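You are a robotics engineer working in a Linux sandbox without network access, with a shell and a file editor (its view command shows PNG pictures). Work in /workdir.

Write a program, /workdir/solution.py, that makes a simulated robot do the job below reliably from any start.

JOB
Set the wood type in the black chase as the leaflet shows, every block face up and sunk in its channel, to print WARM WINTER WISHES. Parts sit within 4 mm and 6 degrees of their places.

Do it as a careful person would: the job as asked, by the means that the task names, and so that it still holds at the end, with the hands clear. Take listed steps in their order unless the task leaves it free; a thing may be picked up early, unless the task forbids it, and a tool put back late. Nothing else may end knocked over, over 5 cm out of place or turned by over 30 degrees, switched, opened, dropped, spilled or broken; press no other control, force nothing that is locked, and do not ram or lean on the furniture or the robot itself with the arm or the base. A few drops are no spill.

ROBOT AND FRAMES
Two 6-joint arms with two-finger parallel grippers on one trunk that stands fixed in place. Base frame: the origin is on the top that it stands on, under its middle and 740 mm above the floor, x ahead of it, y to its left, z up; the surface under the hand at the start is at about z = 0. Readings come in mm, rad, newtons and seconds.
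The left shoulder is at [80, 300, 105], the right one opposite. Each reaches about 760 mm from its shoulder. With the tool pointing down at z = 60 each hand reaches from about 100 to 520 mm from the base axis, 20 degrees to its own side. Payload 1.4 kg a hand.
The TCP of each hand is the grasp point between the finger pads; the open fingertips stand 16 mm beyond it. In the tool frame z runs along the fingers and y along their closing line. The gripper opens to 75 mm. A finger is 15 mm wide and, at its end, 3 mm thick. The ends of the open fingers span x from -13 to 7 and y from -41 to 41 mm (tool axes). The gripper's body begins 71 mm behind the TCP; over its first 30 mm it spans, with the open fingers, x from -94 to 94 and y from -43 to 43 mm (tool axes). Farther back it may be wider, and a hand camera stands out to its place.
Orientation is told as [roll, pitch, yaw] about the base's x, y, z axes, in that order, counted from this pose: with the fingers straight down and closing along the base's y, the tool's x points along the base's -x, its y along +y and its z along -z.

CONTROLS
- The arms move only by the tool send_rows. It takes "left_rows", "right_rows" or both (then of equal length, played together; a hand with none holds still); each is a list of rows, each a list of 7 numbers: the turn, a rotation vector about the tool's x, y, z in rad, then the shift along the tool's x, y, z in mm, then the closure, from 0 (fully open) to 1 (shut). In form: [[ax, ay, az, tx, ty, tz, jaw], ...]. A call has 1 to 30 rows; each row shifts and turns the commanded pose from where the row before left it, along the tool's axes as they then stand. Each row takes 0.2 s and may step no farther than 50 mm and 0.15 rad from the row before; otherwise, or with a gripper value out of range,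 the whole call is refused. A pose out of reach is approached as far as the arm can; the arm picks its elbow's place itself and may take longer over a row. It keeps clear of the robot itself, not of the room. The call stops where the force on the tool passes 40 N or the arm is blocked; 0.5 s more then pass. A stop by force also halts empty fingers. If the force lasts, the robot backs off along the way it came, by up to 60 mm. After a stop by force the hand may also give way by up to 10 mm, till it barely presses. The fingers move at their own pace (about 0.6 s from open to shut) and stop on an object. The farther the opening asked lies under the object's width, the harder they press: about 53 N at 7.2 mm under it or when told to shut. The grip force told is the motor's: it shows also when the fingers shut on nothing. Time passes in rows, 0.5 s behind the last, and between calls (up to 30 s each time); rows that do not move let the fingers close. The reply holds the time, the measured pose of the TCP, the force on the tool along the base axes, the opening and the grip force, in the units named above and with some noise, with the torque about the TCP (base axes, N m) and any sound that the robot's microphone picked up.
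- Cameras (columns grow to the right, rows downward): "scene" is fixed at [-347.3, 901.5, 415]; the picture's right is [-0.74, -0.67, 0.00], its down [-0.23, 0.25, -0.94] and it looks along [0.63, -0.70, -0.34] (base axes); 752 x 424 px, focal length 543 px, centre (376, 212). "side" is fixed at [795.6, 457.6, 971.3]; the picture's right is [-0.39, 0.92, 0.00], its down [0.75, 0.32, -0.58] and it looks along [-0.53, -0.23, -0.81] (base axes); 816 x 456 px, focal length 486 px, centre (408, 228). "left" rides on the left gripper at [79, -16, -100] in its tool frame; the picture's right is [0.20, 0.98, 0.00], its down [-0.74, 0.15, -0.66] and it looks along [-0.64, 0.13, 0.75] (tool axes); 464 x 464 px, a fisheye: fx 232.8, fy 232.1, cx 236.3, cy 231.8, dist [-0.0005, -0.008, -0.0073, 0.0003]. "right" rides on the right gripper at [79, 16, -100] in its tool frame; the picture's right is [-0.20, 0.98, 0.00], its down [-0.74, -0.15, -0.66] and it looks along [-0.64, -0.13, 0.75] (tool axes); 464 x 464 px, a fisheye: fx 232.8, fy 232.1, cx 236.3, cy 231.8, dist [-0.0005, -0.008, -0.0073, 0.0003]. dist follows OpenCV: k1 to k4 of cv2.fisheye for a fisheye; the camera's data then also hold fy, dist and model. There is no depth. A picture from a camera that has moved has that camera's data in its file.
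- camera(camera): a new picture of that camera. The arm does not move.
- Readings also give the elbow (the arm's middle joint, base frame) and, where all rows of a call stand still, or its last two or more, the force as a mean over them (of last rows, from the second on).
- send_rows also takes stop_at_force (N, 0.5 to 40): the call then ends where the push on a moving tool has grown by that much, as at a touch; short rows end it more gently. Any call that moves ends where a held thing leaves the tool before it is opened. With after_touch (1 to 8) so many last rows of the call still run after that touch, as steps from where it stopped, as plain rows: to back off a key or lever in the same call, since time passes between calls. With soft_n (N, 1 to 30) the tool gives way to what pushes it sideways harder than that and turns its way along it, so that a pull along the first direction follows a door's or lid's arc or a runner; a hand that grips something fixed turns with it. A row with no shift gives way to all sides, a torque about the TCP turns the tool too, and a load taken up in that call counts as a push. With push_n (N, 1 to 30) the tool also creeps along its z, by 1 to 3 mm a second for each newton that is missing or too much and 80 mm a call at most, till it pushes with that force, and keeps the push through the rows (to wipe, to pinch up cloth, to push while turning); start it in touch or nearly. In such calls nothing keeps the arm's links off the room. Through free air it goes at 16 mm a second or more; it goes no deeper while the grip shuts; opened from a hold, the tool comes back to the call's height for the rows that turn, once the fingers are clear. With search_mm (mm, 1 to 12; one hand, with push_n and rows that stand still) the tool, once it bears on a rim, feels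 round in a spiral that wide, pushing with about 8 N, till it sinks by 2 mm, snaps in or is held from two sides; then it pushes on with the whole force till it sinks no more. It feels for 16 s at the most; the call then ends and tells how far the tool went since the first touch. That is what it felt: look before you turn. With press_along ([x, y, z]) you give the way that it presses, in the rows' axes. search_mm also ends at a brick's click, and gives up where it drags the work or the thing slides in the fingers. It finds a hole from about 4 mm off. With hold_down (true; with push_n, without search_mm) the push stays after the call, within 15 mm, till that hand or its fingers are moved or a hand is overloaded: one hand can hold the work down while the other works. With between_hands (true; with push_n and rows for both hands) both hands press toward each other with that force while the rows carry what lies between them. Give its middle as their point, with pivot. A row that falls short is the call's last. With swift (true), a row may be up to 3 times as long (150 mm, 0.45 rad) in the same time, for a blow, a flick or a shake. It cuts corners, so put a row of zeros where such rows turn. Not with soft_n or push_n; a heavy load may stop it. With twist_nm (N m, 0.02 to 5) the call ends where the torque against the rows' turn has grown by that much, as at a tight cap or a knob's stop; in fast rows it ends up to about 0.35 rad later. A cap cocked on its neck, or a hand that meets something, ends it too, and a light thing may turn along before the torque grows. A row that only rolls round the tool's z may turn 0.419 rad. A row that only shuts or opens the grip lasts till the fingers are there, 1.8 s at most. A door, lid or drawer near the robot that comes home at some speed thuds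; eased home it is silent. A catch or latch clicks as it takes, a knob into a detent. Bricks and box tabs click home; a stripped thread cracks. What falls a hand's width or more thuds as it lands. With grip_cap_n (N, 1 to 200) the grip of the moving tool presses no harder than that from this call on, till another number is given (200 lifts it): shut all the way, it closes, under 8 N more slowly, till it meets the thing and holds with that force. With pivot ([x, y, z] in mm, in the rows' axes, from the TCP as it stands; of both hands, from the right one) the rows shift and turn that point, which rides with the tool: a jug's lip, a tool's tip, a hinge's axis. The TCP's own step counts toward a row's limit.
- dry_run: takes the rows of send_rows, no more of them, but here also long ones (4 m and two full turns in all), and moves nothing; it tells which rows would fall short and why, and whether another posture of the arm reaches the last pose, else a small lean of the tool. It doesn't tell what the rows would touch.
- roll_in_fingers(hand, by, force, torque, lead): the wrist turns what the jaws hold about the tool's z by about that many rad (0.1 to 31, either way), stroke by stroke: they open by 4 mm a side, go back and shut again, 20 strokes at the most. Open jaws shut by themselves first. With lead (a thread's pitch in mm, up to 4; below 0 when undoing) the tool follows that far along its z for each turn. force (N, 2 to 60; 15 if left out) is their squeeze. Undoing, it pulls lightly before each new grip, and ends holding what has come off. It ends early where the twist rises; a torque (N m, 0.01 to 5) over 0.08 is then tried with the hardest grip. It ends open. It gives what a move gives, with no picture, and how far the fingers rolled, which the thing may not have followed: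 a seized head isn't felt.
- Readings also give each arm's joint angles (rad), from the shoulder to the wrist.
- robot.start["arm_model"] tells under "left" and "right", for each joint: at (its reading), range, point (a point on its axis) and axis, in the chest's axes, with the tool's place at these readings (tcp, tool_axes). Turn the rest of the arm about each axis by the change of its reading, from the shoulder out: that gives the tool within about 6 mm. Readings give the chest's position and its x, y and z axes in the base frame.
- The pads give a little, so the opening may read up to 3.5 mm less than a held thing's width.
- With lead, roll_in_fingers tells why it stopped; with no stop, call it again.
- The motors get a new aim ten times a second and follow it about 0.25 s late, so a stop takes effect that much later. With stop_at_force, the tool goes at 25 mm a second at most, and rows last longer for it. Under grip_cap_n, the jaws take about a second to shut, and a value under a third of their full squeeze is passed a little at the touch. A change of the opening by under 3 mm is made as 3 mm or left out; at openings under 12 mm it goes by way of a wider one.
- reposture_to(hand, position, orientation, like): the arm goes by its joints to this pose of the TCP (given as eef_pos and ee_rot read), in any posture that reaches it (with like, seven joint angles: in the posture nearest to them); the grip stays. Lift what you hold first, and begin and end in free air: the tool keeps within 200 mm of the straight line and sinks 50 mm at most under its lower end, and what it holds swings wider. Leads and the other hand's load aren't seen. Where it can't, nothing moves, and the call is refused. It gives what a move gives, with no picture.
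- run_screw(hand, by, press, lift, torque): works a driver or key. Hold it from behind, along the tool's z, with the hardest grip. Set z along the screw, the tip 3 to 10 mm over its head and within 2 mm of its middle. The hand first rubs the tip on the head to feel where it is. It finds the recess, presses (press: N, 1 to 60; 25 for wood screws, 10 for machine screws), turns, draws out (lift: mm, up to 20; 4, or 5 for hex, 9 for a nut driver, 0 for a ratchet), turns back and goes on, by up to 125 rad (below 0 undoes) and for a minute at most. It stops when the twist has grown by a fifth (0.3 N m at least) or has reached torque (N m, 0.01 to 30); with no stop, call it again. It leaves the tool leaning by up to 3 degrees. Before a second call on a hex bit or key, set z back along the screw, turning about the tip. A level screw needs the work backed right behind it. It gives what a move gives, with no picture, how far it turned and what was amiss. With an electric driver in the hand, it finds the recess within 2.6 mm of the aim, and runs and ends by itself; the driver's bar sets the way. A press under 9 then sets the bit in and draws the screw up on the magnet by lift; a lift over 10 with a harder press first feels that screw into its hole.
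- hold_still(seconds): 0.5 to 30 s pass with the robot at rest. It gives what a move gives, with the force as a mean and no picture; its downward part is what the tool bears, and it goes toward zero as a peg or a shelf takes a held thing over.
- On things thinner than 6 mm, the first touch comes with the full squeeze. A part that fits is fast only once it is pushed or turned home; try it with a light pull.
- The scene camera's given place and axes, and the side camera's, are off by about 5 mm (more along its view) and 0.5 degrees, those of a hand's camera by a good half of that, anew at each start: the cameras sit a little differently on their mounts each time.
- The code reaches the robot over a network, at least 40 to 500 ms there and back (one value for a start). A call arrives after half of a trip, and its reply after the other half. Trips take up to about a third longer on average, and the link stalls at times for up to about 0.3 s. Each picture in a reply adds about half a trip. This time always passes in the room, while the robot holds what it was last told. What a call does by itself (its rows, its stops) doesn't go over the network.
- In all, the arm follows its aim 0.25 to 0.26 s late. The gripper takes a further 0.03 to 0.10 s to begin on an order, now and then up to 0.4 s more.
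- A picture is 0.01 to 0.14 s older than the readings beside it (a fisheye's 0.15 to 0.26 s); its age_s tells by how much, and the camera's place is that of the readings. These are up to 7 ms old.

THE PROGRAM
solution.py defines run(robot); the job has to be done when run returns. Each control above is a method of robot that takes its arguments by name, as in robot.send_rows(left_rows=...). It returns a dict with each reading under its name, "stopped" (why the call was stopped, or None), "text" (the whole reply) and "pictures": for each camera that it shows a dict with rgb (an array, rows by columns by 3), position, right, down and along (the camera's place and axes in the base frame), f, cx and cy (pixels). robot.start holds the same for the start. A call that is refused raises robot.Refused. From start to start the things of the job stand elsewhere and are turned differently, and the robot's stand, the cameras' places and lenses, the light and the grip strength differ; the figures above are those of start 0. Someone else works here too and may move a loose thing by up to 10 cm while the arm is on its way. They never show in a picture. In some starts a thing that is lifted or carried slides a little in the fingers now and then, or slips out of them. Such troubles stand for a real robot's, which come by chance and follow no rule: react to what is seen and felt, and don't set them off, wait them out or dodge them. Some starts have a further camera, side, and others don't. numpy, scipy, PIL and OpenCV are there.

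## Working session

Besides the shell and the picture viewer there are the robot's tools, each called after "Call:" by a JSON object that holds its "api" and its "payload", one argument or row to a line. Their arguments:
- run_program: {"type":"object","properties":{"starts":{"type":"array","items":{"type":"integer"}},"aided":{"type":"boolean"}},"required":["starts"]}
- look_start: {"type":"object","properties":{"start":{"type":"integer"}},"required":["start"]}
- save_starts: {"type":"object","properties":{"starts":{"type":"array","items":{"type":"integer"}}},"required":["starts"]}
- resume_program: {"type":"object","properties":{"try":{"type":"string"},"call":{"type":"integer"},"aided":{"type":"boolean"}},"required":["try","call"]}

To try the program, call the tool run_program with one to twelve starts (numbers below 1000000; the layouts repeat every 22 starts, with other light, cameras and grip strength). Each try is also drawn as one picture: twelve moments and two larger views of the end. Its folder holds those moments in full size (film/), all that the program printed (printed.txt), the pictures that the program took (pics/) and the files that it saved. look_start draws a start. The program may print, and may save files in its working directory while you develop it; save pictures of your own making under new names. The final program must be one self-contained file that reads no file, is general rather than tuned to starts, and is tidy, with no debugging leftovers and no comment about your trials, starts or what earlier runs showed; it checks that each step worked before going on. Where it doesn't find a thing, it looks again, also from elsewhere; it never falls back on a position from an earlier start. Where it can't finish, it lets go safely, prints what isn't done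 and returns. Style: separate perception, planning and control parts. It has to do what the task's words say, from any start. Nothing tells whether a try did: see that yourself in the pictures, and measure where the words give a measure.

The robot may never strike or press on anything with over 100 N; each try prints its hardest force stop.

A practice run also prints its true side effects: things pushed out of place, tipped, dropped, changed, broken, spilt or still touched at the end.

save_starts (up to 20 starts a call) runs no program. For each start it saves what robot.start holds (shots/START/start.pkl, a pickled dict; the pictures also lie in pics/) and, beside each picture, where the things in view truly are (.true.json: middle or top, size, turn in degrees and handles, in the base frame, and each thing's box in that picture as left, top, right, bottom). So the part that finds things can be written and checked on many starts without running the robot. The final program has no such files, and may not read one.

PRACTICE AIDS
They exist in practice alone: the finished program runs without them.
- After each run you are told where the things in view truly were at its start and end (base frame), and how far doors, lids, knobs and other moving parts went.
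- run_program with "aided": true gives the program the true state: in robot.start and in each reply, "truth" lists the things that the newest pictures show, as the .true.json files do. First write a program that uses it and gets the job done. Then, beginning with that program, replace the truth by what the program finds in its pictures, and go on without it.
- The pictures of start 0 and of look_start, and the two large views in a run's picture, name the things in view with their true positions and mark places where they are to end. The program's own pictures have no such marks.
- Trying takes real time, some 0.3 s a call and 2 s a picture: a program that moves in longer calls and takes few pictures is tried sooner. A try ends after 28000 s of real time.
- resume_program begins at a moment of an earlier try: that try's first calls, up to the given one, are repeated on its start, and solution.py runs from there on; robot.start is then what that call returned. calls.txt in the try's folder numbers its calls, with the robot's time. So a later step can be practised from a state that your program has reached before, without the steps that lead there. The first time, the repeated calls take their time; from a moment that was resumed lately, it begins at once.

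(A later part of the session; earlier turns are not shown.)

```bash
cd /workdir; cat src/h_bench.py
```

```text
# ---- What is known of the bench ----

IN_CHASE = (4, 2, 4, 0.08, 0.08, 0.08)  # leeway for a block that has been set
ASKEW = (6, 6, 6, 0.3, 0.3, 0.2)  # and for one that has fallen
SLIPS_IN_CHASE = ([(along, 0, 0, 0, 0, 0) for along in (4, -4, 8, -8)]
                  + [(0, way * 2, 6, way * 0.3, 0, 0) for way in (1, -1)] + [(0, 0, 6, 0, way * 0.3, 0) for way in (1, -1)]
                  + [(0, 0, 6, 0, way * 0.06, 0) for way in (1, -1)] + [(0, 0, CHANNEL_DEPTH, 0, 0, 0)])


@dataclass(eq=False)
class Thing:
    """The chase or a block, with the sightings of it since it last moved."""
    pose: np.ndarray
    sort: Sort = None
    sure: bool = True  # of its sort
    sightings: list = field(default_factory=list)
    failures: Counter = field(default_factory=Counter)  # of the grips tried on it

    @property
    def box(self):
        return self.pose, self.sort.half


class Slot:
    """The place of one block in the form. A line is set from its -y end, each block against the one before."""

    def __init__(self, channel, index, before):
        self.x, self.channel_end, line = channel
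        widths = [SORTS[name].width for name in line]
        self.sort, self.before, self.closes_line = SORTS[line[index]], before, index == len(line) - 1
        self.packed = sum(widths[:index]) + widths[index] / 2 - self.channel_end
        self.spread = self.packed + (2 * self.channel_end - sum(widths)) * (index + 1) / (len(line) + 1)
        self.name = f"{line[index]} of {line}" if len(line) > 1 else f"{'far' if self.x > 0 else 'near'} border"
        self.block = None

    def pose(self, y=None):
        """In the chase's frame, of the block sunk in its channel."""
        return shift(self.x, self.spread if y is None else y, TYPE_HEIGHT / 2 - CHANNEL_DEPTH) @ turn(Z, -np.pi / 2)

    def holds(self, pose):
        """Whether a block at this pose in the chase's frame is sunk here, face up and the right way round."""
        offset = inv(self.pose()) @ pose
        upright = abs(offset[2, X]) < min(0.14, 3 / self.sort.half[X]) and abs(offset[2, Y]) < 0.14 and offset[2, Z] > 0
        right_way = offset[0, X] > 0 or self.sort.name in EITHER_WAY_UP + NEARLY_EITHER_WAY_UP
        return upright and right_way and (np.abs(offset[:3, 3]) < (10, 2.8, 3.3)).all()


def slots_of(step):
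    slots = []
    for channel in step:
        for index in range(len(channel[2])):
            slots.append(Slot(channel, index, slots[-1] if index else None))
    return slots


def box_between(frame, *spans):
    low, high = np.transpose(spans)
    return frame @ shift(*(low + high) / 2), (high - low) / 2


def leaflet_boxes(pose, doubt):
    half_width = LEAFLET_HALF_WIDTH + doubt
    return [box_between(pose @ turn(Y, LEAFLET_LEAN), (-2 - doubt / 3, 6), (-half_width, half_width), (0, LEAFLET_LENGTH)),
            box_between(pose, (95, LEAFLET_FOOTING), (60 - half_width, half_width - 60), (0, 170))]


STEEP = 0.95  # the greatest slant from which a block is told for sure


def well_seen(cameras, lens, clear, points, slant=STEEP):
    """Per camera pose, whether it shows the surroundings of each point from steeply enough above."""
    rays = points - cameras[..., None, :3, 3]
    inner = cv2.erode(clear, np.ones((31, 31)), borderValue=0)
    steep = norm(rays[..., :2], axis=-1) < -slant * rays[..., Z]
    return steep & (sample(inner, lens.project(rays @ cameras[..., :3, :3])) > 0.99)


class Bench:
    """The chase, the furniture and the blocks, and which parts of the top still need a look."""

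    CELL = 20.0

    def __init__(self, sighting):
        self.chase = Thing(levelled(sighting.pose, CHASE_TOP), sightings=[sighting])
        self.leaflet = None
        self.blocks = []
        self.steps = [slots_of(step) for step in STEPS]
        self.slots = sum(self.steps, [])
        self.furnish()
        steps = [np.arange(low, high, self.CELL) for low, high in WORKPLACE]
        cells = carry(self.chase.pose, np.stack(np.meshgrid(*steps, 0), -1).reshape(-1, 3))
        self.cells = cells[cells[:, X] > 0] * (1, 1, 0) + (0, 0, STENCILS.HEIGHT)
        self.doubt = np.ones(len(self.cells))
        self.bare = np.zeros(len(self.cells), bool)

    def furnish(self):
        floor = levelled(self.chase.pose, 0)
        own = (floor @ shift(CHASE_OUTSIDE[X] + 35), 50) if self.leaflet is None else (self.leaflet, 3)
        self.furniture = (leaflet_boxes(*own) + leaflet_boxes(floor @ shift(*NEXT_LEAFLET) @ turn(Z, np.pi), 12)
                          + [box_between(floor, x, y, (0, height)) for x, y, height in NEXT_THINGS]
                          + [box_between(np.eye(4), *spans) for spans in MAST])

    @property
    def chase_box(self):
        return self.chase.pose @ shift(z=-CHASE_TOP / 2), np.r_[CHASE_OUTSIDE, CHASE_TOP / 2]

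    @property
    def loose(self):
        fast = [slot.block for slot in self.slots]
        return [block for block in self.blocks if block not in fast]

    @property
    def strays(self):
        """The blocks that lie on the chase and are not set."""
        return [block for block in self.loose if self.over_chase(block.pose[:3, 3], 8)]

    def missing(self):
        """The sorts that the form needs and that have not been found."""
        return (Counter(slot.sort for slot in self.slots)
                - Counter(block.sort for block in self.blocks if block.sure))

    def over_chase(self, points, margin=0.0):
        return box_distance(points, self.chase.pose, np.r_[CHASE_OUTSIDE, 1e3]) < margin

    def measure_chase(self, view, held=None):
        """The chase's pose as this picture shows it, or else as it was; what lies in it is moved along."""
        found = sight_chase(view, self.chase.pose, self.blocks) or search_chase(view)
        if found is None:
            return self.chase.pose
        pose = levelled(found.pose, CHASE_TOP)
        for block in self.blocks:
            if block is not held and self.over_chase(block.pose[:3, 3]):
                block.pose = pose @ inv(self.chase.pose) @ block.pose
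        self.chase.pose = pose
        return found.pose

    def measure_in_chase(self, view, block, chase):
        """Bring a block on the chase up to date; chase is its pose in this picture. False if the block is not seen."""
        found = sight_loosely(view, block.sort, chase @ inv(self.chase.pose) @ block.pose, IN_CHASE, SLIPS_IN_CHASE)
        if found:
            block.pose = self.chase.pose @ inv(chase) @ found.pose
        return found is not None

    def study_chase(self, view):
        """Look for missing blocks that lie on the chase or lean on it."""
        def vacant(points):
            gaps = [norm((points - block.pose[:3, 3])[..., :2], axis=-1) for block in self.strays]
            return self.over_chase(points, 25) & (np.min(gaps + [np.full(points.shape[:-1], np.inf)], 0) > 15)

        for sort in self.missing():
            found = [sight_block(view, sort, guess, False, ASKEW) for height in (30, 42)
                     for guess in face_guesses(view, sort, height, vacant)]
            for sighting in sorted(filter(None, found), key=lambda sighting: sighting.misfit):
                if sighting.misfit < GOOD_FIT and all(norm((sighting.pose - block.pose)[:3, 3]) > 12 for block in self.blocks):
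                    self.blocks.append(Thing(sighting.pose, sort))
                    break

    def lose(self, block):
        """The block is not where it was: forget it, and look round there."""
        self.blocks.remove(block)
        self.suspect(block.pose[:3, 3], 130 + block.sort.half[X])

    def suspect(self, place, radius):
        near = norm((self.cells - place)[:, :2], axis=1) < radius
        self.doubt[near], self.bare[near] = 1, False

    def study(self, view, measured=None):
        """Bring the blocks on the table up to date with a picture; one may have been measured in it already."""
        screens = self.furniture + ([(measured.pose, measured.sort.half + 3)] if measured else [])
        plan = Overhead(view, STENCILS.HEIGHT, 2, 1.2 * (view.pose[2, 3] - STENCILS.HEIGHT), screens)
        for block in self.loose:
            if block is not measured and not self.over_chase(block.pose[:3, 3]):
                self.review(block, plan, screens)
        workplace = box_distance(plan.points, *box_between(self.chase.pose, *WORKPLACE, (-50, 50))) < 0
        wanted = workplace & ~self.over_chase(plan.points, 12) & (plan.points[..., X] > 0)
        for pose, half in self.furniture + [block.box for block in self.blocks if block.sure]:
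            wanted &= self.beside(view, plan.points, pose, half)
        for guesses in border_guesses(plan, wanted):
            self.add(plan, *identify(view, guesses))
        for block in self.blocks:
            if block.sort.is_border:
                wanted &= self.beside(view, plan.points, *block.box)
        for guesses in STENCILS.guesses(plan, wanted):
            self.add(plan, *identify(view, guesses))
        self.tick_off(plan)

    @staticmethod
    def beside(view, points, pose, half):
        """Whether the camera's rays through these points miss a box and its surroundings."""
        eye = view.pose[:3, 3]
        return in_sight(view.pose, eye + (points - eye) * (eye[Z] / (eye[Z] - points[..., Z:])), [(pose, half + 5)])

    def review(self, block, plan, screens):
        """Measure a known block anew if the picture shows it well, and forget it if it is gone."""
        view, outline = plan.view, carry(block.pose, block.sort.corners[4:] * (0.6, 1, 1))
        ray = block.pose[:3, 3] - view.pose[:3, 3]
        if norm(ray[:2]) > -ray[Z] or not (view.shows(outline) & in_sight(view.pose, outline, screens)).all():
            return
        found = sight_block(view, block.sort, block.pose) if block.sure else None
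        if found and found.misfit < GOOD_FIT + 0.03:
            if norm((found.pose - block.pose)[:2, 3]) > 8:
                block.sightings = []
            block.pose = levelled(found.pose, TYPE_HEIGHT / 2)
            block.sightings.append(found)
        elif not block.sure:
            self.blocks.remove(block)
        elif sample(np.float32(plan.bare), plan.cells(outline)).sum() > 1.5:
            self.lose(block)

    def add(self, plan, sighting, sure):
        if sighting is None or not plan.on_table(sighting.pose, sighting.sort.half):
            return
        block = Thing(levelled(sighting.pose, TYPE_HEIGHT / 2), sighting.sort, sure, [sighting])
        points = carry(block.pose, spaced(block.sort.half * [(-0.8, 0, 0), (0.8, 0, 0)], 8))
        same = [other for other in self.blocks if box_distance(points, *other.box).min() < 4]
        if not any(other.sure for other in same):
            self.blocks = [other for other in self.blocks if other not in same] + [block]

    def tick_off(self, plan):
        view, cells = plan.view, plan.cells(self.cells)
        bare = sample(cv2.erode(np.float32(plan.bare), np.ones((9, 9))), cells) > 0.99
        self.doubt[well_seen(view.pose, view.lens, view.clear, self.cells)] *= 0.3
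        self.bare = bare | (self.bare & (sample(blur(np.float32(plan.woody), 3), cells) < 0.05))
        self.doubt[bare | self.over_chase(self.cells, 10)] = 0
        for block in self.blocks:
            self.doubt[box_distance(self.cells, *block.box) < 22] = 0 if block.sure else 1.5
```

```bash
cd /workdir; cat src/i_plan.py
```

```text
# ======================================================================================
# Planning
# ======================================================================================

CARRY_HEIGHT = 40.0  # of the lowest point of the fingers and of what they hold
GRIP_HEIGHT = 10.5  # of the fingertips over the foot of a held block
ENTRY_TILT = {False: 0.13, True: 0.24}  # with which a letter, or a border, enters its channel
WALLS = (1, -1)
OVERREACH = 4.5  # by which a block is pushed beyond where it has to meet another
FINGER_OUTLINE = np.vstack([spaced(line, 6) for line in (
    ((7.5, 1.5, 16),) + FINGER_BACK, ((-1, 1.5, 16),) + FINGER_HEEL,
    ((7.5, 0, 16), (8, 0, -20)), ((3, 1.5, 16), (-4, 5, -4), (-16, 14, -36)))])


def finger_outline(opening):
    """Points all over the lower parts of both fingers, in the tool's frame."""
    return np.vstack(finger_points(FINGER_OUTLINE, opening))


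@dataclass(eq=False)
class Grip:
    """A way to take and hold a block. The poses are the tool's, in the block's frame."""
    approach: np.ndarray  # before the fingers shut; they may have to pull the block straight
    hold: np.ndarray
    width: float
    span: float  # the opening at which the fingers first touch
    cost: float
    sets: bool  # whether the block can go into a channel like this


def grips_for(sort):
    """The plain grips, then the awkward ones for blocks at the edge of reach or next to furniture."""
    def at_height(pose, opening, height):
        return shift(z=height - sort.half[Z] - carry(pose, finger_outline(opening))[:, Z].min()) @ pose

    plain, awkward = [], []
    for crosswise, flip, offset, tilt in product((0,) if sort.is_border else (0, 1), (0, np.pi),
                                                 (0, 25, -25, 50, -50, 70, -70) if sort.is_border else (0,),
                                                 (0, 0.15, -0.15, 0.33, -0.33, 0.5, -0.5, -0.7)):
        site, tool = turn(Z, flip + crosswise * np.pi / 2) @ shift(offset), turn(Y, np.pi + tilt) @ shift(*-PINCH)
        hold, width = at_height(site @ tool, 0, GRIP_HEIGHT), sort.width if crosswise else sort.depth
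        cost = 4 * abs(tilt) + (offset / 40) ** 2 + 0.2 * crosswise
        plain.append(Grip(hold, hold, width, width, cost,
                          not crosswise and abs(tilt) < (0.4 if sort.is_border else 0.2) and abs(offset) < 60))
        for lean, skew in product((0, 0.17, -0.17, 0.33, -0.33), (0,) if sort.is_border else (0, 0.4, -0.4)):
            span = width / np.cos(skew) + 14 * abs(skew) + 10 * abs(lean)
            approach = at_height(site @ turn(Z, skew) @ turn(X, lean) @ tool, span + 12,
                                 max(3.5, GRIP_HEIGHT - abs(lean) * (span + 12) / 2))
            if lean or skew:
                awkward.append(Grip(approach, hold, width, span, cost + 2 + 9 * abs(lean) + 2 * abs(skew), False))
    return plain, awkward


GRIPS = {sort: grips_for(sort) for sort in SORTS.values()}


@dataclass
class Transfer:
    """One pick and place: into a slot, or onto the table for a new grip."""
    block: Thing
    side: str
    grip: Grip
    goal: np.ndarray  # of the block
    cost: float
    slot: Slot = None
    hold: np.ndarray = None  # as it has turned out, while the block is in the fingers

    @property
    def load(self):
        return None if self.hold is None else (self.block.sort, inv(self.hold))


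class Body:
    """The room that an arm takes up."""

    def __init__(self, model):
        self.model = model
        self.hand = np.array(HAND_BALLS, float) * (1, model.chain.side, 1, 1)
        self.links = {joint: np.array(balls, float) for joint, balls in LINK_BALLS.items()}
        self.foot = np.array([(*model.chain.root[:2], z, 48) for z in (20, 60, 105)])

    def end_balls(self, load=None):
        """The hand's balls with the fingers' and those of a load, which is a sort and its pose in the tool's frame."""
        finger = np.array(FINGER_BALLS, float)
        fingers = [np.c_[points, finger[:, 3]] for points in finger_points(finger[:, :3], FULL_OPENING * 0.9)]
        if load:
            sort, pose = load
            points = carry(pose, spaced(np.outer((-1, 1), (max(sort.half[X] - 10, 1), 0, 0)), 20))
            fingers.append(np.insert(points, 3, sort.half[Y] + 4, 1))
        return np.vstack([self.hand] + fingers)

    def balls(self, joints, load=None):
        """Centres and radii; those of the upper arm come first, those of the hand last."""
        frames = self.model.chain.frames(joints + self.model.offsets)
        parts = [(frames[joint], balls) for joint, balls in self.links.items()] + [(frames[-1], self.end_balls(load))]
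        return (np.concatenate([carry(self.model.base @ frame, balls[:, :3]) for frame, balls in parts], -2),
                np.concatenate([balls[:, 3] for _, balls in parts]))

    def clearance(self, joints, boxes, others, load=None):
        """Least distance from the boxes, from other balls, from the table, and of the hand from its own arm."""
        centres, radii = self.balls(joints, load)
        upper, hand = len(self.links[1]), sum(map(len, self.links.values()))
        gaps = [(box_distance(centres[..., 2:, :], *box) - radii[2:]).min(-1) for box in boxes]
        gaps.append((centres[..., hand:hand + len(self.hand), Z] - self.hand[:, 3]).min(-1) - TYPE_HEIGHT)
        gaps.append(ball_gap(centres, radii, others[:, :3], others[:, 3]))
        gaps.append(ball_gap(centres[..., hand:, :], radii[hand:], self.foot[:, :3], self.foot[:, 3]))
        gaps.append(ball_gap(centres[..., hand:, :], radii[hand:], centres[..., :upper, :], radii[:upper]))
        return np.min(gaps, 0)


def ball_gap(centres, radii, other_centres, other_radii):
    distances = norm(centres[..., None, :] - other_centres[..., None, :, :], axis=-1)
    return (distances - radii[:, None] - other_radii).min((-1, -2))


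def strain(joints):
    """Cost of postures: it grows toward the joints' limits and the stretched elbow, and is infinite beyond."""
    low = np.where(np.arange(6) == 2, Chain.BEND + 0.17, Chain.LOW)
    slack = np.nan_to_num(np.minimum(joints - low, Chain.HIGH - joints), nan=-1)
    return np.where(slack.min(-1) > 0.045, (np.clip(1 - slack / 0.35, 0, 1) ** 2).sum(-1), np.inf)


def lowest(tools, load=None):
    """Height of the lowest point of the fingers and the load."""
    points = np.vstack(finger_points([(7.5, 0, 16), (-1, 0, 16)], 50))
    if load:
        points = np.vstack([points, carry(load[1], load[0].corners)])
    return carry(tools, points)[..., Z].min(-1)


def raised(tools, load=None, height=CARRY_HEIGHT):
    return shift(z=np.maximum(height - lowest(tools, load), 0)) @ tools


class Planner:
    """Postures, routes and grips for one arm at a time, while the other rests."""

    MARGIN = 8.0

    def __init__(self, arms, bench):
        self.arms, self.bench = arms, bench
        self.models = {side: arm.model for side, arm in arms.items()}
        self.bodies = {side: Body(model) for side, model in self.models.items()}
        self.stations = {side: self.upright_postures(side, (85,), (0,)) for side in arms}
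        self.lookouts = {side: self.upright_postures(side, (110, 155), (0, 0.4)) for side in arms}
        self.resting = {side: arm.joints for side, arm in arms.items()}  # where each arm waits for the other

    def upright_postures(self, side, heights, leans):
        chain = self.models[side].chain
        azimuth, radius, roll, height, lean = (values.ravel() for values in np.meshgrid(
            np.arange(-1.8, 1.81, 0.2), np.arange(190, 541, 50), np.linspace(-1.8, 1.8, 7), heights, leans))
        tools = (shift(*chain.root[:2]) @ turn(Z, azimuth) @ shift(radius, 0, height) @ turn(Y, np.pi - lean)
                 @ turn(Z, roll) @ shift(Chain.TOOL[0, 3]))
        joints = chain.joints(tools)
        return joints[(strain(joints) < 1.2) & (tools[:, 0, 3] > 20)]

    def clearance(self, side, joints, load=None, other_rests=True):
        """Least distance from anything; the other arm is taken to be at its rest, or else where it is."""
        other = OTHER[side]
        centres, radii = self.bodies[other].balls(self.resting[other] if other_rests else self.arms[other].joints)
        others = np.vstack([np.c_[centres, radii + 15], self.bodies[other].foot])
        return self.bodies[side].clearance(joints, self.bench.furniture, others, load)

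    def posture_cost(self, side, tools):
        """Cost of these poses of the tool; infinite where they are out of reach or touch something."""
        joints = self.models[side].joints(tools)
        cost = strain(joints)
        able = np.isfinite(cost)
        gap = self.clearance(side, joints[able])
        cost[able] += np.where(gap > self.MARGIN / 2, np.clip(1 - gap / 25, 0, 1) * 2, np.inf)
        return cost

    # ---- Routes ----

    def leg(self, side, start, end, load):
        """The straight way in the joints, lifted where it would sag, or None if something is in the way."""
        model = self.models[side]
        path = np.linspace(start, end, int(np.abs(end - start).max() / 0.05) + 2)
        tools = model.tool(path)
        path = model.joints(raised(tools, load, min(CARRY_HEIGHT, *lowest(tools[[0, -1]], load))))
        if not ((path > Chain.LOW) & (path < Chain.HIGH)).all():
            return None
        gap = self.clearance(side, path, load, False)
        away = np.abs(path[:, None] - path[[0, -1]]).max(-1)
        needed = np.minimum((gap[[0, -1]] - 2 + 20 * away).min(-1), 2 * self.MARGIN)
        return path if (gap >= needed).all() else None

    def route(self, side, start, end, load=None):
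        """Joint angles along a free way, or None."""
        def leg(first, second):
            return self.leg(side, first, second, load)

        direct = leg(start, end)
        if direct is not None:
            return direct
        stations = self.stations[side]
        stations = stations[self.clearance(side, stations, load, False) > 2 * self.MARGIN]
        stations = stations[np.argsort(norm(stations - start, axis=1) + norm(stations - end, axis=1))][:150]
        outward, inward = [], []
        for station in stations:
            first, last = leg(start, station), leg(station, end)
            if first is not None and last is not None:
                return np.vstack([first, last])
            outward += [first] if first is not None else []
            inward += [last] if last is not None else []
        for first, last in sorted(product(outward, inward), key=lambda pair: norm(pair[0][-1] - pair[1][0]))[:100]:
            between = leg(first[-1], last[0])
            if between is not None:
                return np.vstack([first, between, last])
        return None

    def rests(self, side):
        """Postures in which an arm is out of the other's way, the best first."""
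        stations, model = self.stations[side], self.models[side]
        gap = self.bodies[side].clearance(stations, self.bench.furniture, self.bodies[OTHER[side]].foot)
        centres, _ = self.bodies[side].balls(stations)
        inward = (-centres[..., Y] * model.chain.side).max(-1)
        reach = norm(model.tool(stations)[:, :2, 3] - model.chain.root[:2], axis=1)
        cost = np.maximum(inward, -280) / 40 + reach / 100 + 0.5 * np.abs(stations[:, [0, 5]]).sum(1)
        return stations[gap > 22][np.argsort(cost[gap > 22])]

    # ---- Where to look from ----

    def prospects(self, side, points, slant=STEEP):
        """The free lookouts of an arm, and which of the points each shows well."""
        model, lookouts = self.models[side], self.lookouts[side]
        lookouts = lookouts[self.clearance(side, lookouts) > 3 * self.MARGIN]
        cameras = model.camera(lookouts)
        seen = well_seen(cameras, model.lens, model.clear_of_hand(FULL_OPENING), points, slant)
        for camera, row in zip(cameras, seen):
            row[row] = in_sight(camera, points[row], self.bench.furniture)
        return lookouts, seen

    # ---- Grips and transfers ----

    def opening_for(self, block, grip):
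        """How far to open the fingers on their way down to a block, or None if there is no room for them."""
        tool = block.pose @ grip.approach
        boxes = [other.box for other in self.bench.blocks
                 if other is not block and box_distance(tool[:3, 3], *other.box) < 90]
        boxes += [] if self.bench.over_chase(block.pose[:3, 3]) else [self.bench.chase_box]
        for spare in (18, 12, 8):
            points = carry(tool, finger_outline(grip.span + spare))
            if all(box_distance(points, *box).min() > 2 for box in boxes):
                return min(grip.span + spare, FULL_OPENING)
        return None

    def site_costs(self, side, tools):
        """Cost of going down to these poses of the tool and up again."""
        return self.posture_cost(side, np.stack([tools, shift(z=CARRY_HEIGHT) @ tools])).max(0)

    def pick_options(self, block):
        """Cost, side and grip of the best ways to take a block."""
        options = []
        for grips in GRIPS[block.sort]:
            for side in self.models:
                costs = self.site_costs(side, block.pose @ np.array([grip.approach for grip in grips]))
                costs += [grip.cost + 3 * block.failures[side, grip] for grip in grips]
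                for i in np.argsort(costs)[:min(30, np.isfinite(costs).sum())]:
                    opening = self.opening_for(block, grips[i])
                    options += [(costs[i] + (18 + grips[i].span - opening) / 10, side, grips[i])] if opening else []
            if any(cost < 4 for cost, _, _ in options):
                break
        return sorted(options, key=lambda option: option[0])

    def entry_costs(self, side, slot, turned, hold):
        """Cost of entering a slot with the block tilted toward either wall."""
        poses = [[entry_pose(slot, turned, wall, 0, slot.spread, foot, ENTRY_TILT[slot.sort.is_border], 0)
                  for foot in (-4, 15)] for wall in WALLS]
        return self.posture_cost(side, self.bench.chase.pose @ np.array(poses) @ hold).max(1)

    def set_options(self, slot):
        """Cost, side, grip and the block's pose of each way to fill a slot."""
        options = []
        turns = (False, True) if slot.sort.name in EITHER_WAY_UP else (False,)
        for side, grip, turned in product(self.models, GRIPS[slot.sort][0], turns):
            pose = self.bench.chase.pose @ slot.pose() @ turn(Z, np.pi * turned)
            cost = self.site_costs(side, pose @ grip.hold) if grip.sets else np.inf
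            if np.isfinite(cost):
                cost += self.entry_costs(side, slot, turned, grip.hold).min() / 2 + grip.cost
                options += [(cost, side, grip, pose)] if np.isfinite(cost) else []
        return sorted(options, key=lambda option: option[0])

    def free_spots(self, block):
        """Poses on the bare table with room round them for this block and the fingers."""
        bench, sort = self.bench, block.sort
        known = bench.bare | (box_distance(bench.cells, *block.box) < 25)
        poses = (shift(*bench.cells[known, :2].T, TYPE_HEIGHT / 2)[:, None] @ turn(Z, np.radians(np.arange(0, 360, 15))))
        poses = poses.reshape(-1, 4, 4)
        spine = carry(poses, spaced(np.outer((-1, 1), (max(sort.half[X] - 15, 1), 0, 0)), 20))
        boxes = [other.box for other in bench.blocks if other is not block] + [bench.chase_box] + bench.furniture
        room = np.min([box_distance(spine, *box).min(-1) for box in boxes], 0) - sort.half[Y]
        unknown = cKDTree(bench.cells[~known, :2]).query(spine[..., :2])[0].min(-1)
        good = (room > 20) & (unknown > Bench.CELL * 0.7) & (spine[..., X].min(-1) > 60)
        return poses[good], np.clip(1 - room[good] / 45, 0, 1) * 2

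    def regrip(self, block, picks, sets):
        """The best transfer to a spot from which the block can be taken for its slot, or None."""
        spots, crowding = self.free_spots(block)
        crowding = crowding + norm((spots - self.bench.chase.pose)[:, :2, 3], axis=1) / 400
        best = None
        for (pick_cost, side, grip), (set_cost, next_side, next_grip, _) in product(picks, sets):
            base = pick_cost + set_cost + 3 + 0.5 * (side != next_side)
            rough = (strain(self.models[side].joints(spots @ grip.hold)) + crowding
                     + strain(self.models[next_side].joints(spots @ next_grip.hold)))
            order = np.argsort(rough)[:300]
            order = order[base + rough[order] < (best.cost if best else np.inf)]
            if len(order):
                costs = (base + crowding[order] + self.site_costs(side, spots[order] @ grip.hold)
                         + self.site_costs(next_side, spots[order] @ next_grip.hold))
                if costs.min() < (best.cost if best else np.inf):
                    best = Transfer(block, side, grip, spots[order[costs.argmin()]], costs.min())
        return best

    def aside(self, block, picks):
        """The best transfer of a block to a free spot near it, or None."""
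        spots, crowding = self.free_spots(block)
        transfers = []
        for pick_cost, side, grip in picks:
            rough = crowding + norm((spots - block.pose)[:, :2, 3], axis=1) / 200
            order = np.argsort(rough + strain(self.models[side].joints(spots @ grip.hold)))[:300]
            costs = pick_cost + rough[order] + self.site_costs(side, spots[order] @ grip.hold)
            if np.isfinite(costs).any():
                transfers.append(Transfer(block, side, grip, spots[order[costs.argmin()]], costs.min()))
        return min(transfers, key=lambda transfer: transfer.cost, default=None)

    def next_transfer(self, slot):
        """The first transfer of the best way to fill a slot with one of the known blocks, or None."""
        sets, transfers, strays = self.set_options(slot), [], self.bench.strays
        if [block.sort for block in strays] not in ([], [slot.sort]):
            return self.aside(strays[-1], self.pick_options(strays[-1])[:6])
        for block in strays or self.bench.loose:
            if block.sure and block.sort is slot.sort:
                picks = self.pick_options(block)
                direct = [Transfer(block, side, grip, pose, pick_cost + set_cost, slot)
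                          for (pick_cost, side, grip), (set_cost, set_side, set_grip, pose) in product(picks, sets)
                          if side == set_side and grip is set_grip]
                if min((transfer.cost for transfer in direct), default=np.inf) > 4:
                    direct.append(self.regrip(block, best_of_each_side(picks), best_of_each_side(sets)))
                transfers += filter(None, direct)
        return min(transfers, key=lambda transfer: transfer.cost, default=None)


def best_of_each_side(options, count=3):
    return [option for side in OTHER for option in [option for option in options if option[1] == side][:count]]


def entry_pose(slot, turned, wall, across, along, foot, tilt, pitch):
    """A block's pose in the chase's frame on its way into a channel.

    It is tilted toward one wall (+1 or -1, along x) and pitched toward the -y end. Its lowest corner lies so far
    across, toward that wall, from where it is to end, and so high above the chase's top.
    """
    half = slot.sort.half
    return (shift(slot.x + wall * (half[Y] + across), along - half[X], foot) @ turn(X, pitch) @ turn(Y, wall * tilt)
            @ shift(-wall * half[Y], half[X], half[Z]) @ turn(Z, np.pi * turned - np.pi / 2))


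def entry_moves(slot, beside):
    """The ways down to the channel, into it and along it, as across, along, foot, tilt, pitch.

    The free stretch of the channel begins at beside. The block dips its lower edge into the channel, slides to the
    wall and straightens along it, so that it finds its way although the arm is less exact than the channel's play.
    A block that fills its channel first feels for the -y end, or for its neighbour there.
    """
    tilt, start, snug = ENTRY_TILT[slot.sort.is_border], beside + slot.sort.half[X] + 4, slot.packed - OVERREACH
    pitch, along = 0.04 * slot.sort.is_border, snug + 1.5 if slot.closes_line else start
    down = [(-3, start, 22, tilt / 2, pitch)] + [(-3, start, foot, tilt, pitch) for foot in (15, 9, 4.5)]
    if slot.sort.is_border:
        dip = [(-3, start, 0, tilt, pitch), (-3, start, -4, tilt, pitch), (-3, start, -4, tilt, pitch),
               (-3, (start + along) / 2, -4, tilt, pitch), (-3, along, -4, tilt, pitch), (-3, along, -4, tilt, pitch),
               (-3, along, -4, tilt, pitch / 2)]
    else:
        dip = [(-3, (start + along) / 2, 4.5, tilt, 0), (-3, along, 4.5, tilt, 0), (-3, along, 4, tilt, 0),
               (-3, along, 0, tilt, 0)]
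    sink = [(across, along, foot, tilt * part, 0) for across, foot, part in (
        (-3, -3.5, 1), (-3, -3.5, 1), (0, -3.7, 1), (3, -3.7, 1), (3, -3.7, 1), (3, -3.7, 0.6), (3, -3.7, 0.3),
        (3, -4, 0), (2.5, -6, 0), (1.5, -8, 0), (0, -9, 0))]
    ends = [slot.spread] if slot.closes_line else [(along + snug) / 2, snug, snug, slot.packed - 1]
    return down, dip + sink, [(0, end, -9, 0, 0) for end in ends]
```

```bash
cd /workdir; cat src/j_control.py src/k_job.py
```

```text
# ======================================================================================
# Control
# ======================================================================================

class Setback(Exception):
    """Something did not go as planned; another try may do it."""


FINGERS_DOWN = np.diag([-1.0, 1.0, -1.0])  # the tool's axes when its orientation reads zero


def read_pose(reply, side):
    pose = shift(*reply[f"{side}_eef_pos"])
    pose[:3, :3] = Rotation.from_euler("xyz", reply[f"{side}_ee_rot"]).as_matrix() @ FINGERS_DOWN
    return pose


class Lead:
    """How far each joint's command has to lie ahead of its reading, for sag and friction; learnt from the moves."""

    FRICTION = np.array([3.5, 13, 8, 9, 8, 7]) * 1e-3
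    SCATTER = 0.003

    def __init__(self, chain):
        self.chain = chain
        self.information = np.tile(np.diag(1 / np.square([0.006, 0.01, 0.003, 0.002])), (6, 1, 1))
        self.evidence = self.information[:, 2] * self.FRICTION[:, None]

    def terms(self, joints, pulling):
        twists = self.chain.twists(joints)
        lever = (twists[:3].T + np.cross(twists[3:].T, self.chain.tool(joints)[:3, 3]))[:, Z] / 300
        return np.stack([np.ones(6), lever, pulling, pulling * lever], 1)

    def needed(self, joints, pulling):
        weights = np.linalg.solve(self.information, self.evidence[..., None])[..., 0]
        return (weights * self.terms(joints, pulling)).sum(1)

    def learn(self, command, joints, pulling, moved):
        terms = self.terms(joints, pulling) * moved[:, None] / self.SCATTER
        self.information += terms[:, :, None] * terms[:, None]
        self.evidence += terms * (command - joints)[:, None] / self.SCATTER


class Arm:
    """One arm with its gripper and camera. Joint angles are those that the arm reads, poses are true ones."""

    ROW_SHIFT, ROW_TURN, ROWS_A_CALL = 48.0, 0.145, 30
    LEAST_MOVE = 0.0015  # of a joint

    def __init__(self, robot, side):
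        self.robot, self.side = robot, side
        self.model = ArmModel(side, robot.start["pictures"][side], read_pose(robot.start, side))
        self.chain = self.model.chain
        self.lead = Lead(self.chain)
        self.closure = 0.0
        self.read(robot.start)
        self.command, self.pulling = self.joints.copy(), np.zeros(6)

    def read(self, reply):
        self.joints = self.chain.joints(read_pose(reply, self.side))
        self.opening = reply[f"{self.side}_gripper_width"]

    @property
    def tool(self):
        return self.model.tool(self.joints)

    def look(self):
        return self.model.view(self.robot.camera(camera=self.side)["pictures"][self.side], self.opening)

    def anchor(self):
        """Rows are steps from the pose last commanded: make sure which that is. Only in free air."""
        pose = self.chain.tool(self.command)
        angles = Rotation.from_matrix(pose[:3, :3] @ FINGERS_DOWN).as_euler("xyz")
        try:
            self.read(self.robot.reposture_to(hand=self.side, position=pose[:3, 3].tolist(), orientation=angles.tolist()))
        except self.robot.Refused as refusal:
            raise Setback(f"the {self.side} arm cannot go there") from refusal

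    def rows_to(self, command):
        first, last = self.chain.tool(self.command), self.chain.tool(command)
        step = to_step(inv(first) @ last)
        count = int(max(norm(step[:3]) / self.ROW_SHIFT, norm(step[3:]) / self.ROW_TURN)) + 1
        poses = [blend(first, last, part) for part in np.linspace(0, 1, count + 1)]
        self.command = command
        return [[*np.roll(to_step(inv(a) @ b), 3).tolist(), self.closure] for a, b in zip(poses, poses[1:])]

    def still(self, count):
        return [[0.0] * 6 + [self.closure]] * count

    def send(self, rows):
        for first in range(0, len(rows), self.ROWS_A_CALL):
            reply = self.robot.send_rows(**{f"{self.side}_rows": rows[first:first + self.ROWS_A_CALL]})
            self.read(reply)
            if reply["stopped"] or "out of reach" in reply["text"]:
                self.command, self.pulling = self.joints + self.lead.needed(self.joints, np.zeros(6)), np.zeros(6)
                raise Setback(f"the {self.side} arm stopped short: {reply['stopped'] or 'out of reach'}")

    def follow(self, path, rest=1, touches=False):
        """Lead the joints through these angles, a row or more for each, and rest for some rows."""
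        if not np.isfinite(path).all():
            raise Setback(f"the {self.side} arm is too short for that")
        rows, reached, travelled = [], self.joints.copy(), np.zeros(6)
        for joints in path:
            moves = np.abs(joints - reached) > self.LEAST_MOVE
            pulling = np.where(moves, np.sign(joints - reached), self.pulling)
            travelled = travelled * (pulling == self.pulling) + moves * np.abs(joints - reached)
            self.pulling, reached = pulling, np.where(moves, joints, reached)
            command = np.clip(joints + self.lead.needed(joints, pulling), Chain.LOW + 0.003, Chain.HIGH - 0.003)
            rows += self.rows_to(np.where(moves, command, self.command))
        self.send(rows + self.still(rest))
        if not touches:
            self.lead.learn(self.command, self.joints, self.pulling, travelled > 0.015)

    def travel(self, path, rest=2):
        """Go along a finely spaced way at a brisk pace, easing in and out."""
        tools = self.chain.tool(path)
        turns = Rotation.from_matrix(tools[:, :3, :3])
        effort = np.maximum(norm(np.diff(tools[:, :3, 3], axis=0), axis=1) / 40, (turns[:-1].inv() * turns[1:]).magnitude() / 0.125)
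        effort = np.r_[0, np.cumsum(effort + 1e-9)]
        count = int(effort[-1]) + 1
        marks = np.unique(np.r_[0.35, np.arange(1, count + 1), count - 0.45, count - 0.12]) * effort[-1] / count
        self.follow(np.stack([np.interp(marks, effort, angles) for angles in path.T], 1), rest)

    def move(self, tools, **how):
        self.follow(self.model.joints(np.array(tools)), **how)

    def glide(self, tool, step=9.0, **how):
        """Go straight to a pose."""
        start = self.tool
        count = int(norm((tool - start)[:3, 3]) / step) + 1
        self.move([blend(start, tool, part) for part in np.r_[np.arange(1, count), count - 0.3, count] / count], **how)

    def settle(self, tool, tolerance, tries=2):
        """Correct what is left of a move; gives the distance that remains, as a vector."""
        goal = aim = self.model.joints(tool)
        for _ in range(tries):
            if norm((self.tool - tool)[:3, 3]) < tolerance:
                break
            aim = aim + 0.4 * (goal - self.joints)
            self.follow([aim], touches=True)
        return (self.tool - tool)[:3, 3]

    def set_opening(self, opening):
        closure = float(np.clip(1 - opening / FULL_OPENING, 0, 1))
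        if closure != self.closure:
            self.closure = closure
            self.send(self.still(2))


# ======================================================================================
# The job
# ======================================================================================

IN_HAND = (5, 0.8, 4, 0.02, 0.15, 0.02)  # leeway for a held block
SLIPS_IN_HAND = ([(along, 0, 0, 0, 0, 0) for along in (4, -4, 8, -8)] + [(0, 0, down, 0, 0, 0) for down in (-4, -8)]
                 + [(0, 0, -2, 0, angle, 0) for angle in (0.1, -0.1, 0.25, -0.25, 0.5, -0.5)])
EMPTY = 9.0  # fingers that shut farther hold nothing
CROSSWISE = [1, 0, 2, 4, 3, 5]  # reorders these for a block that is held by its ends


class Survey:
    """Moves one arm at a time about the bench, and finds what lies on it."""

    def __init__(self, robot):
        self.arms = {side: Arm(robot, side) for side in OTHER}
        self.models = {side: arm.model for side, arm in self.arms.items()}
        self.views = [arm.model.view(robot.start["pictures"][side], arm.opening) for side, arm in self.arms.items()]
        self.bench = self.planner = self.active = None

    def begin(self):
        first = self.find_chase()
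        self.active = OTHER[first]
        for side in (first, OTHER[first]):
            self.get_to_know(self.call_on(side))
            self.search_with(side, 60)
        self.search()
        self.calibrate()

    def find_chase(self):
        """Swing a hand toward the middle, away from what stands at the sides, and turn it till the chase shows."""
        for arm in self.arms.values():
            arm.anchor()
        for arm in sorted(self.arms.values(), key=lambda arm: abs(arm.joints[0])):
            start = arm.joints
            for swing, roll in ((0.45, 0), (0.8, 0), (0.7, 0.7), (0.6, -0.7), (0.1, 0)):
                goal = np.r_[-swing * arm.chain.side, start[1:5], roll * arm.chain.side]
                arm.travel(np.linspace(arm.joints, goal, 20))
                found = search_chase(self.keep(arm.look()))
                if found:
                    self.bench = Bench(found)
                    self.calibrate()
                    self.planner = Planner(self.arms, self.bench)
                    return arm.side
        raise Setback("the chase cannot be found")

    def calibrate(self):
        bench = self.bench
        calibrate(self.models, [bench.chase] + [block for block in bench.blocks if block.sure and block.sightings])
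        for view in self.views:
            view.pose = self.models[view.side].camera(view.joints)
        bench.furnish()

    def get_to_know(self, arm):
        """Measure an arm's errors on the chase and on its own fingers, and the leaflet's place."""
        bench, first = self.bench, len(self.views)
        marks = carry(bench.chase.pose, np.stack(np.meshgrid(*[np.linspace(-100, 100, 7)] * 2, 0), -1).reshape(-1, 3))
        lookouts, seen = self.planner.prospects(arm.side, marks, 1.6)
        promise = seen.mean(1) / norm(arm.model.camera(lookouts)[:, :3, 3] - bench.chase.pose[:3, 3], axis=1) ** 0.5
        count = 0
        for _ in range(9):
            lookout = lookouts[(promise / (8 + norm(lookouts - arm.joints, axis=1))).argmax()]
            promise *= np.minimum(norm(lookouts - lookout, axis=1) / 1.6, 1)
            found = self.go_to(arm, lookout) and search_chase(self.keep(arm.look()))
            if found:
                bench.chase.sightings.append(found)
                self.calibrate()
                count += 1
            own = [view for view in self.views if view.side == arm.side]
            arm.model.fingers = sight_fingers(own, arm.model.told_mount) if count >= 4 else None
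            if arm.model.fingers:
                break
        self.calibrate()
        if bench.leaflet is None:
            bench.leaflet = search_leaflet(self.views, bench.chase.pose)
            bench.furnish()
        for view in self.views[first:]:
            bench.study(view)

    def keep(self, view):
        self.views.append(view)
        return view

    def search_with(self, side, least_gain, slant=STEEP):
        """Look with one arm where most is left to be seen, while that is worth it and blocks are missing."""
        lookouts, seen = self.planner.prospects(side, self.bench.cells, slant)
        while self.bench.missing():
            gain = seen @ self.bench.doubt
            if gain.max(initial=0) < least_gain:
                return
            arm = self.call_on(side)
            best = (gain / (3 + norm(lookouts - arm.joints, axis=1))).argmax()
            seen[norm(lookouts - lookouts[best], axis=1) < 0.3] = False
            if self.go_to(arm, lookouts[best]):
                self.bench.study(self.keep(arm.look()))

    def search(self):
        for least_gain, slant in ((10, STEEP), (3, STEEP), (2, 1.15)):
            for side in (self.active, OTHER[self.active]):
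                self.search_with(side, least_gain, slant)

    def search_again(self):
        """Look for what has gone missing: where it may have got to, on the chase, and at last everywhere."""
        bench = self.bench
        self.search()
        for x, y in product((55, -55), (45, -45)):
            if bench.missing():
                for view in self.views_of(carry(bench.chase.pose, [(x + s, y + t, 15) for s in (-60, 60) for t in (-55, 55)]), 1):
                    bench.study_chase(view)
        if bench.missing():
            bench.suspect(bench.chase.pose[:3, 3], np.inf)
            self.search()

    def views_of(self, points, count, sides=None, from_here=False):
        """Pictures of these points, one after another, each from a new place."""
        if from_here:
            yield self.arms[self.active].look()
        for side in sides or (self.active, OTHER[self.active]):
            lookouts, seen = self.planner.prospects(side, points, 1.15)
            rays = self.models[side].camera(lookouts)[:, :3, 3] - points.mean(0)
            costs = norm(rays, axis=1) + norm(rays[:, :2], axis=1) / 2 - 500 * seen.mean(1)
            costs[seen.mean(1) < 0.5] = np.inf
            for _ in range(count + 4):
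                if count == 0 or not np.isfinite(costs).any():
                    break
                arm = self.call_on(side)
                best = (costs + 30 * norm(lookouts - arm.joints, axis=1)).argmin()
                costs[norm(lookouts - lookouts[best], axis=1) < 0.7] = np.inf
                if self.go_to(arm, lookouts[best]):
                    count -= 1
                    yield arm.look()

    def call_on(self, side):
        """Put the other arm to rest, and give this one."""
        if self.active != side:
            self.rest(self.arms[self.active])
            self.active = side
        return self.arms[side]

    def rest(self, arm):
        rests = self.planner.rests(arm.side)
        while len(rests) and not self.go_to(arm, rests[0]):
            rests = rests[norm(rests[:, :3] - rests[0, :3], axis=1) > 0.3]
        self.planner.resting[arm.side] = arm.joints

    def go_to(self, arm, joints, load=None):
        """Travel to a posture; False if there is no free way."""
        path = self.planner.route(arm.side, arm.joints, joints, load)
        if path is not None:
            arm.travel(path)
        return path is not None


class Compositor(Survey):
    """Sets the form, block by block, and checks each."""

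    TRIES = 12  # transfers for one slot

    def set_form(self):
        for _ in range(3):
            for step in self.bench.steps:
                open_slots = [slot for slot in step if slot.block is None]
                for slot in open_slots:
                    self.fill(slot)
                if open_slots and not step[0].sort.is_border:
                    self.justify(step)
            if self.proof():
                return
        raise Setback("the form does not stay as it was set")

    def fill(self, slot):
        for _ in range(self.TRIES):
            transfer = self.planner.next_transfer(slot)
            try:
                if transfer:
                    self.carry_out(transfer)
                else:
                    self.search_again()
            except Setback as setback:
                print(f"{slot.name}: {setback}; trying again")
                self.recover(transfer)
            if slot.block:
                return
        raise Setback(f"the {slot.name} could not be set")

    def carry_out(self, transfer):
        arm = self.call_on(transfer.side)
        if self.locate(arm, transfer.block, transfer.grip):
            self.pick_up(arm, transfer)
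            if transfer.slot:
                self.insert(arm, transfer)
                self.inspect(transfer.slot, transfer.block)
            else:
                self.put_down(arm, transfer)

    def recover(self, transfer):
        """After a setback: get the hand clear and empty, with no block dropped."""
        arm = self.arms[self.active]
        if transfer:
            transfer.block.failures[transfer.side, transfer.grip] += 1
        for _ in range(4):
            try:
                load = transfer and transfer.load
                if not load and arm.closure == 1:
                    arm.set_opening(arm.opening + 12)
                arm.glide(raised(arm.tool, load), touches=True)
                arm.anchor()
                if load and arm.opening > EMPTY:
                    self.set_aside(arm, transfer)
                elif load:
                    transfer.block.pose, transfer.hold = arm.tool @ load[1], None
                    self.bench.lose(transfer.block)
                return arm.set_opening(FULL_OPENING)
            except Setback as setback:
                print(f"While clearing the hand: {setback}")
        raise Setback("the hand cannot be cleared")

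    def set_aside(self, arm, transfer):
        transfer.block.pose = arm.tool @ inv(transfer.hold)
        aside = self.planner.aside(transfer.block, [(0, arm.side, replace(transfer.grip, hold=transfer.hold))])
        if aside is None:
            raise Setback("there is no free spot for the block")
        transfer.goal = aside.goal
        self.put_down(arm, transfer)

    def hover(self, arm, tool, load=None):
        if not self.go_to(arm, arm.model.joints(raised(tool, load)), load):
            raise Setback("no free way leads there")

    # ---- Taking a block ----

    def locate(self, arm, block, grip):
        """Go over a block and measure it; False if it is not where it was."""
        bench, expected, model = self.bench, block.pose, arm.model
        camera = raised(expected @ grip.approach) @ model.mount
        top = carry(expected, [(0, 0, TYPE_HEIGHT / 2)])
        arm.set_opening(FULL_OPENING)
        view = None
        if not well_seen(camera, model.lens, model.clear_of_hand(FULL_OPENING), top)[0]:
            view = next(self.views_of(top, 1, [arm.side]), None)
        if view is None:
            self.hover(arm, expected @ grip.approach)
            view = arm.look()
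        if bench.over_chase(top[0], 8):
            found = sight_loosely(view, block.sort, expected, IN_CHASE, SLIPS_IN_CHASE)
            block.pose = found.pose if found else expected
        else:
            found = sight_block(view, block.sort, expected)
            block.pose = levelled(found.pose, found.pose[2, 3]) if found else expected
        if not found:
            bench.lose(block)
        bench.study(view, found and block)
        return found and norm(to_step(inv(expected) @ block.pose) / (8, 8, 8, 0.2, 0.2, 0.12)) < 1

    def take_hold(self, arm, block, grip):
        """Lower the fingers round a block and shut them; gives the tool's pose in the block's frame."""
        tool, opening = block.pose @ grip.approach, self.planner.opening_for(block, grip)
        if opening is None:
            raise Setback("there is no room for the fingers")
        if norm((arm.tool - raised(tool))[:3, 3]) > 6:
            self.hover(arm, tool)
        arm.set_opening(opening)
        arm.glide(tool, touches=self.bench.over_chase(tool[:3, 3]))
        if norm(arm.settle(tool, 2)) > 4:
            raise Setback("the fingers did not get down beside the block")
        arm.set_opening(0)
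        self.check_hold(arm, grip)
        return grip.hold @ shift(*(inv(tool) @ arm.tool)[:3, 3] * (1, 0, 1))

    def pick_up(self, arm, transfer):
        transfer.hold = self.take_hold(arm, transfer.block, transfer.grip)
        transfer.block.sightings = []
        arm.glide(raised(arm.tool, transfer.load), rest=0)
        self.check_hold(arm, transfer.grip)

    @staticmethod
    def check_hold(arm, grip):
        if not -4.5 < arm.opening - grip.width < 2:
            raise Setback("the block is not in the fingers")

    def bring(self, arm, transfer):
        """Carry the block over its goal and measure how it sits in the fingers; gives the picture, and whether it could."""
        block = transfer.block
        self.hover(arm, transfer.goal @ transfer.hold, transfer.load)
        self.check_hold(arm, transfer.grip)
        view = arm.look()
        tool, axes = arm.model.tool(view.joints), np.s_[:] if transfer.grip.width == block.sort.depth else CROSSWISE
        found = sight_loosely(replace(view, clear=arm.model.clear_of_hand(arm.opening, True)), block.sort,
                              tool @ inv(transfer.hold), np.array(IN_HAND)[axes], np.array(SLIPS_IN_HAND)[:, axes])
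        if found:
            transfer.hold = inv(found.pose) @ tool
        block.pose = tool @ inv(transfer.hold)
        return view, found is not None

    # ---- Putting it down ----

    def put_down(self, arm, transfer):
        block = transfer.block
        view, _ = self.bring(arm, transfer)
        self.bench.study(view, block)
        outline = carry(transfer.goal, spaced(block.sort.corners[:4], 8, closed=True)) + (0, 0, 5)
        if any(box_distance(outline, *other.box).min() < 8 for other in self.bench.blocks if other is not block):
            raise Setback("the spot for the block is taken")
        tool = transfer.goal @ transfer.hold
        arm.glide(shift(z=3) @ tool)
        arm.glide(shift(z=-0.5) @ tool, touches=True)
        block.pose, transfer.hold = levelled(arm.tool @ inv(transfer.hold), TYPE_HEIGHT / 2), None
        self.release(arm, transfer.grip)

    @staticmethod
    def release(arm, grip):
        arm.set_opening(grip.width + 12)
        arm.glide(raised(arm.tool), rest=0, touches=True)
        arm.set_opening(FULL_OPENING)

    def insert(self, arm, transfer):
        bench, slot, block = self.bench, transfer.slot, transfer.block
        turned = (inv(bench.chase.pose) @ transfer.goal)[1, X] > 0
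        for attempt in range(3):
            view, seen = self.bring(arm, transfer)
            if not seen:
                raise Setback("the block in the fingers cannot be made out")
            chase = bench.measure_chase(view, block)
            goal, transfer.goal = transfer.goal, bench.chase.pose @ slot.pose() @ turn(Z, np.pi * turned)
            costs = self.planner.entry_costs(arm.side, slot, turned, transfer.hold)
            if not np.isfinite(costs).any():
                raise Setback("the block cannot be set as it is held")
            if norm((goal - transfer.goal)[:3, 3]) > 10:
                continue
            wall = WALLS[costs.argmin() if attempt != 1 or np.isinf(costs).any() else 1 - costs.argmin()]
            beside = -slot.channel_end
            if slot.before:
                beside = (inv(bench.chase.pose) @ slot.before.block.pose)[1, 3] + slot.before.sort.half[X]
            down, enter, close_up = ([chase @ entry_pose(slot, turned, wall, *move) @ transfer.hold for move in moves]
                                     for moves in entry_moves(slot, beside))
            arm.move(down, touches=slot.before is not None)
            arm.settle(down[-1], 1.6)
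            arm.move(enter, touches=True)
            if (arm.tool - enter[-1])[2, 3] < 3:
                arm.move(close_up, touches=True)
                place = inv(chase) @ arm.tool @ inv(transfer.hold)
                block.pose = bench.chase.pose @ slot.pose(max(place[1, 3], slot.packed)) @ turn(Z, np.pi * turned)
                transfer.hold = None
                return self.release(arm, transfer.grip)
            arm.glide(raised(arm.tool, transfer.load), touches=True)
        raise Setback("the block does not go in")

    # ---- Checking and finishing ----

    def inspect(self, slot, block):
        """Look whether the block sits in its slot; if it does not seem to, look from elsewhere too."""
        bench, seen = self.bench, False
        for view in self.views_of(block.pose[None, :3, 3], 2, from_here=True):
            if bench.measure_in_chase(view, block, bench.measure_chase(view)):
                if slot.holds(inv(bench.chase.pose) @ block.pose):
                    slot.block = block
                    return
                if seen:
                    break
                seen = True
        if not seen:
            bench.lose(block)
        raise Setback("the block does not sit in its place")

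    def justify(self, line):
        """Share out a line's slack: slide its second half to the far end."""
        slot = line[len(line) // 2]
        slack = slot.channel_end - line[-1].packed - line[-1].sort.half[X]
        for _, side, grip in [option for option in self.planner.pick_options(slot.block) if option[2].sets][:3]:
            try:
                arm = self.call_on(side)
                self.hover(arm, slot.block.pose @ grip.approach)
                view = arm.look()
                self.bench.measure_in_chase(view, slot.block, self.bench.measure_chase(view))
                self.take_hold(arm, slot.block, grip)
                start, along = arm.tool, self.bench.chase.pose[:3, Y]
                pushes = (slack / 2, slack, slack + OVERREACH, slack + OVERREACH, slack + 1)
                arm.move([shift(*along * push) @ start for push in pushes], touches=True)
                self.release(arm, grip)
                for other in line[len(line) // 2:]:
                    place = inv(self.bench.chase.pose) @ other.block.pose
                    other.block.pose = self.bench.chase.pose @ shift(y=other.packed + slack - place[1, 3]) @ place
                return
            except Setback as setback:
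                print(f"Spacing the line: {setback}; trying again")
                self.recover(None)

    def proof(self):
        """Look over the whole form; a block that does not sit right is to be set anew, with the rest of its line."""
        bench, unproven = self.bench, list(self.bench.slots)
        for slot in bench.slots:
            if slot in unproven:
                line = [other.block.pose[:3, 3] for other in unproven if other.x == slot.x]
                for view in self.views_of(np.array(line[:3]), 3):
                    chase = bench.measure_chase(view)
                    for other in unproven[:]:
                        top = carry(other.block.pose, [(0, 0, TYPE_HEIGHT / 2)])
                        if (well_seen(view.pose, view.lens, view.clear, top, 1.15)[0]
                                and bench.measure_in_chase(view, other.block, chase)
                                and other.holds(inv(bench.chase.pose) @ other.block.pose)):
                            unproven.remove(other)
                    if slot not in unproven:
                        break
        for slot in bench.slots:
            if slot in unproven or (slot.before and slot.before.block is None):
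                slot.block = None
        return not unproven

    def stand_clear(self):
        arm = self.arms[self.active]
        if arm.opening > EMPTY and arm.closure == 1:
            return
        self.rest(arm)


def run(robot):
    compositor = Compositor(robot)
    try:
        compositor.begin()
        compositor.set_form()
        print("The form is set.")
    except Setback as setback:
        slots = compositor.bench.slots if compositor.bench else []
        print(f"Not done: {setback}. Still open: {', '.join(slot.name for slot in slots if not slot.block) or 'all'}.")
    if compositor.planner:
        compositor.stand_clear()
```

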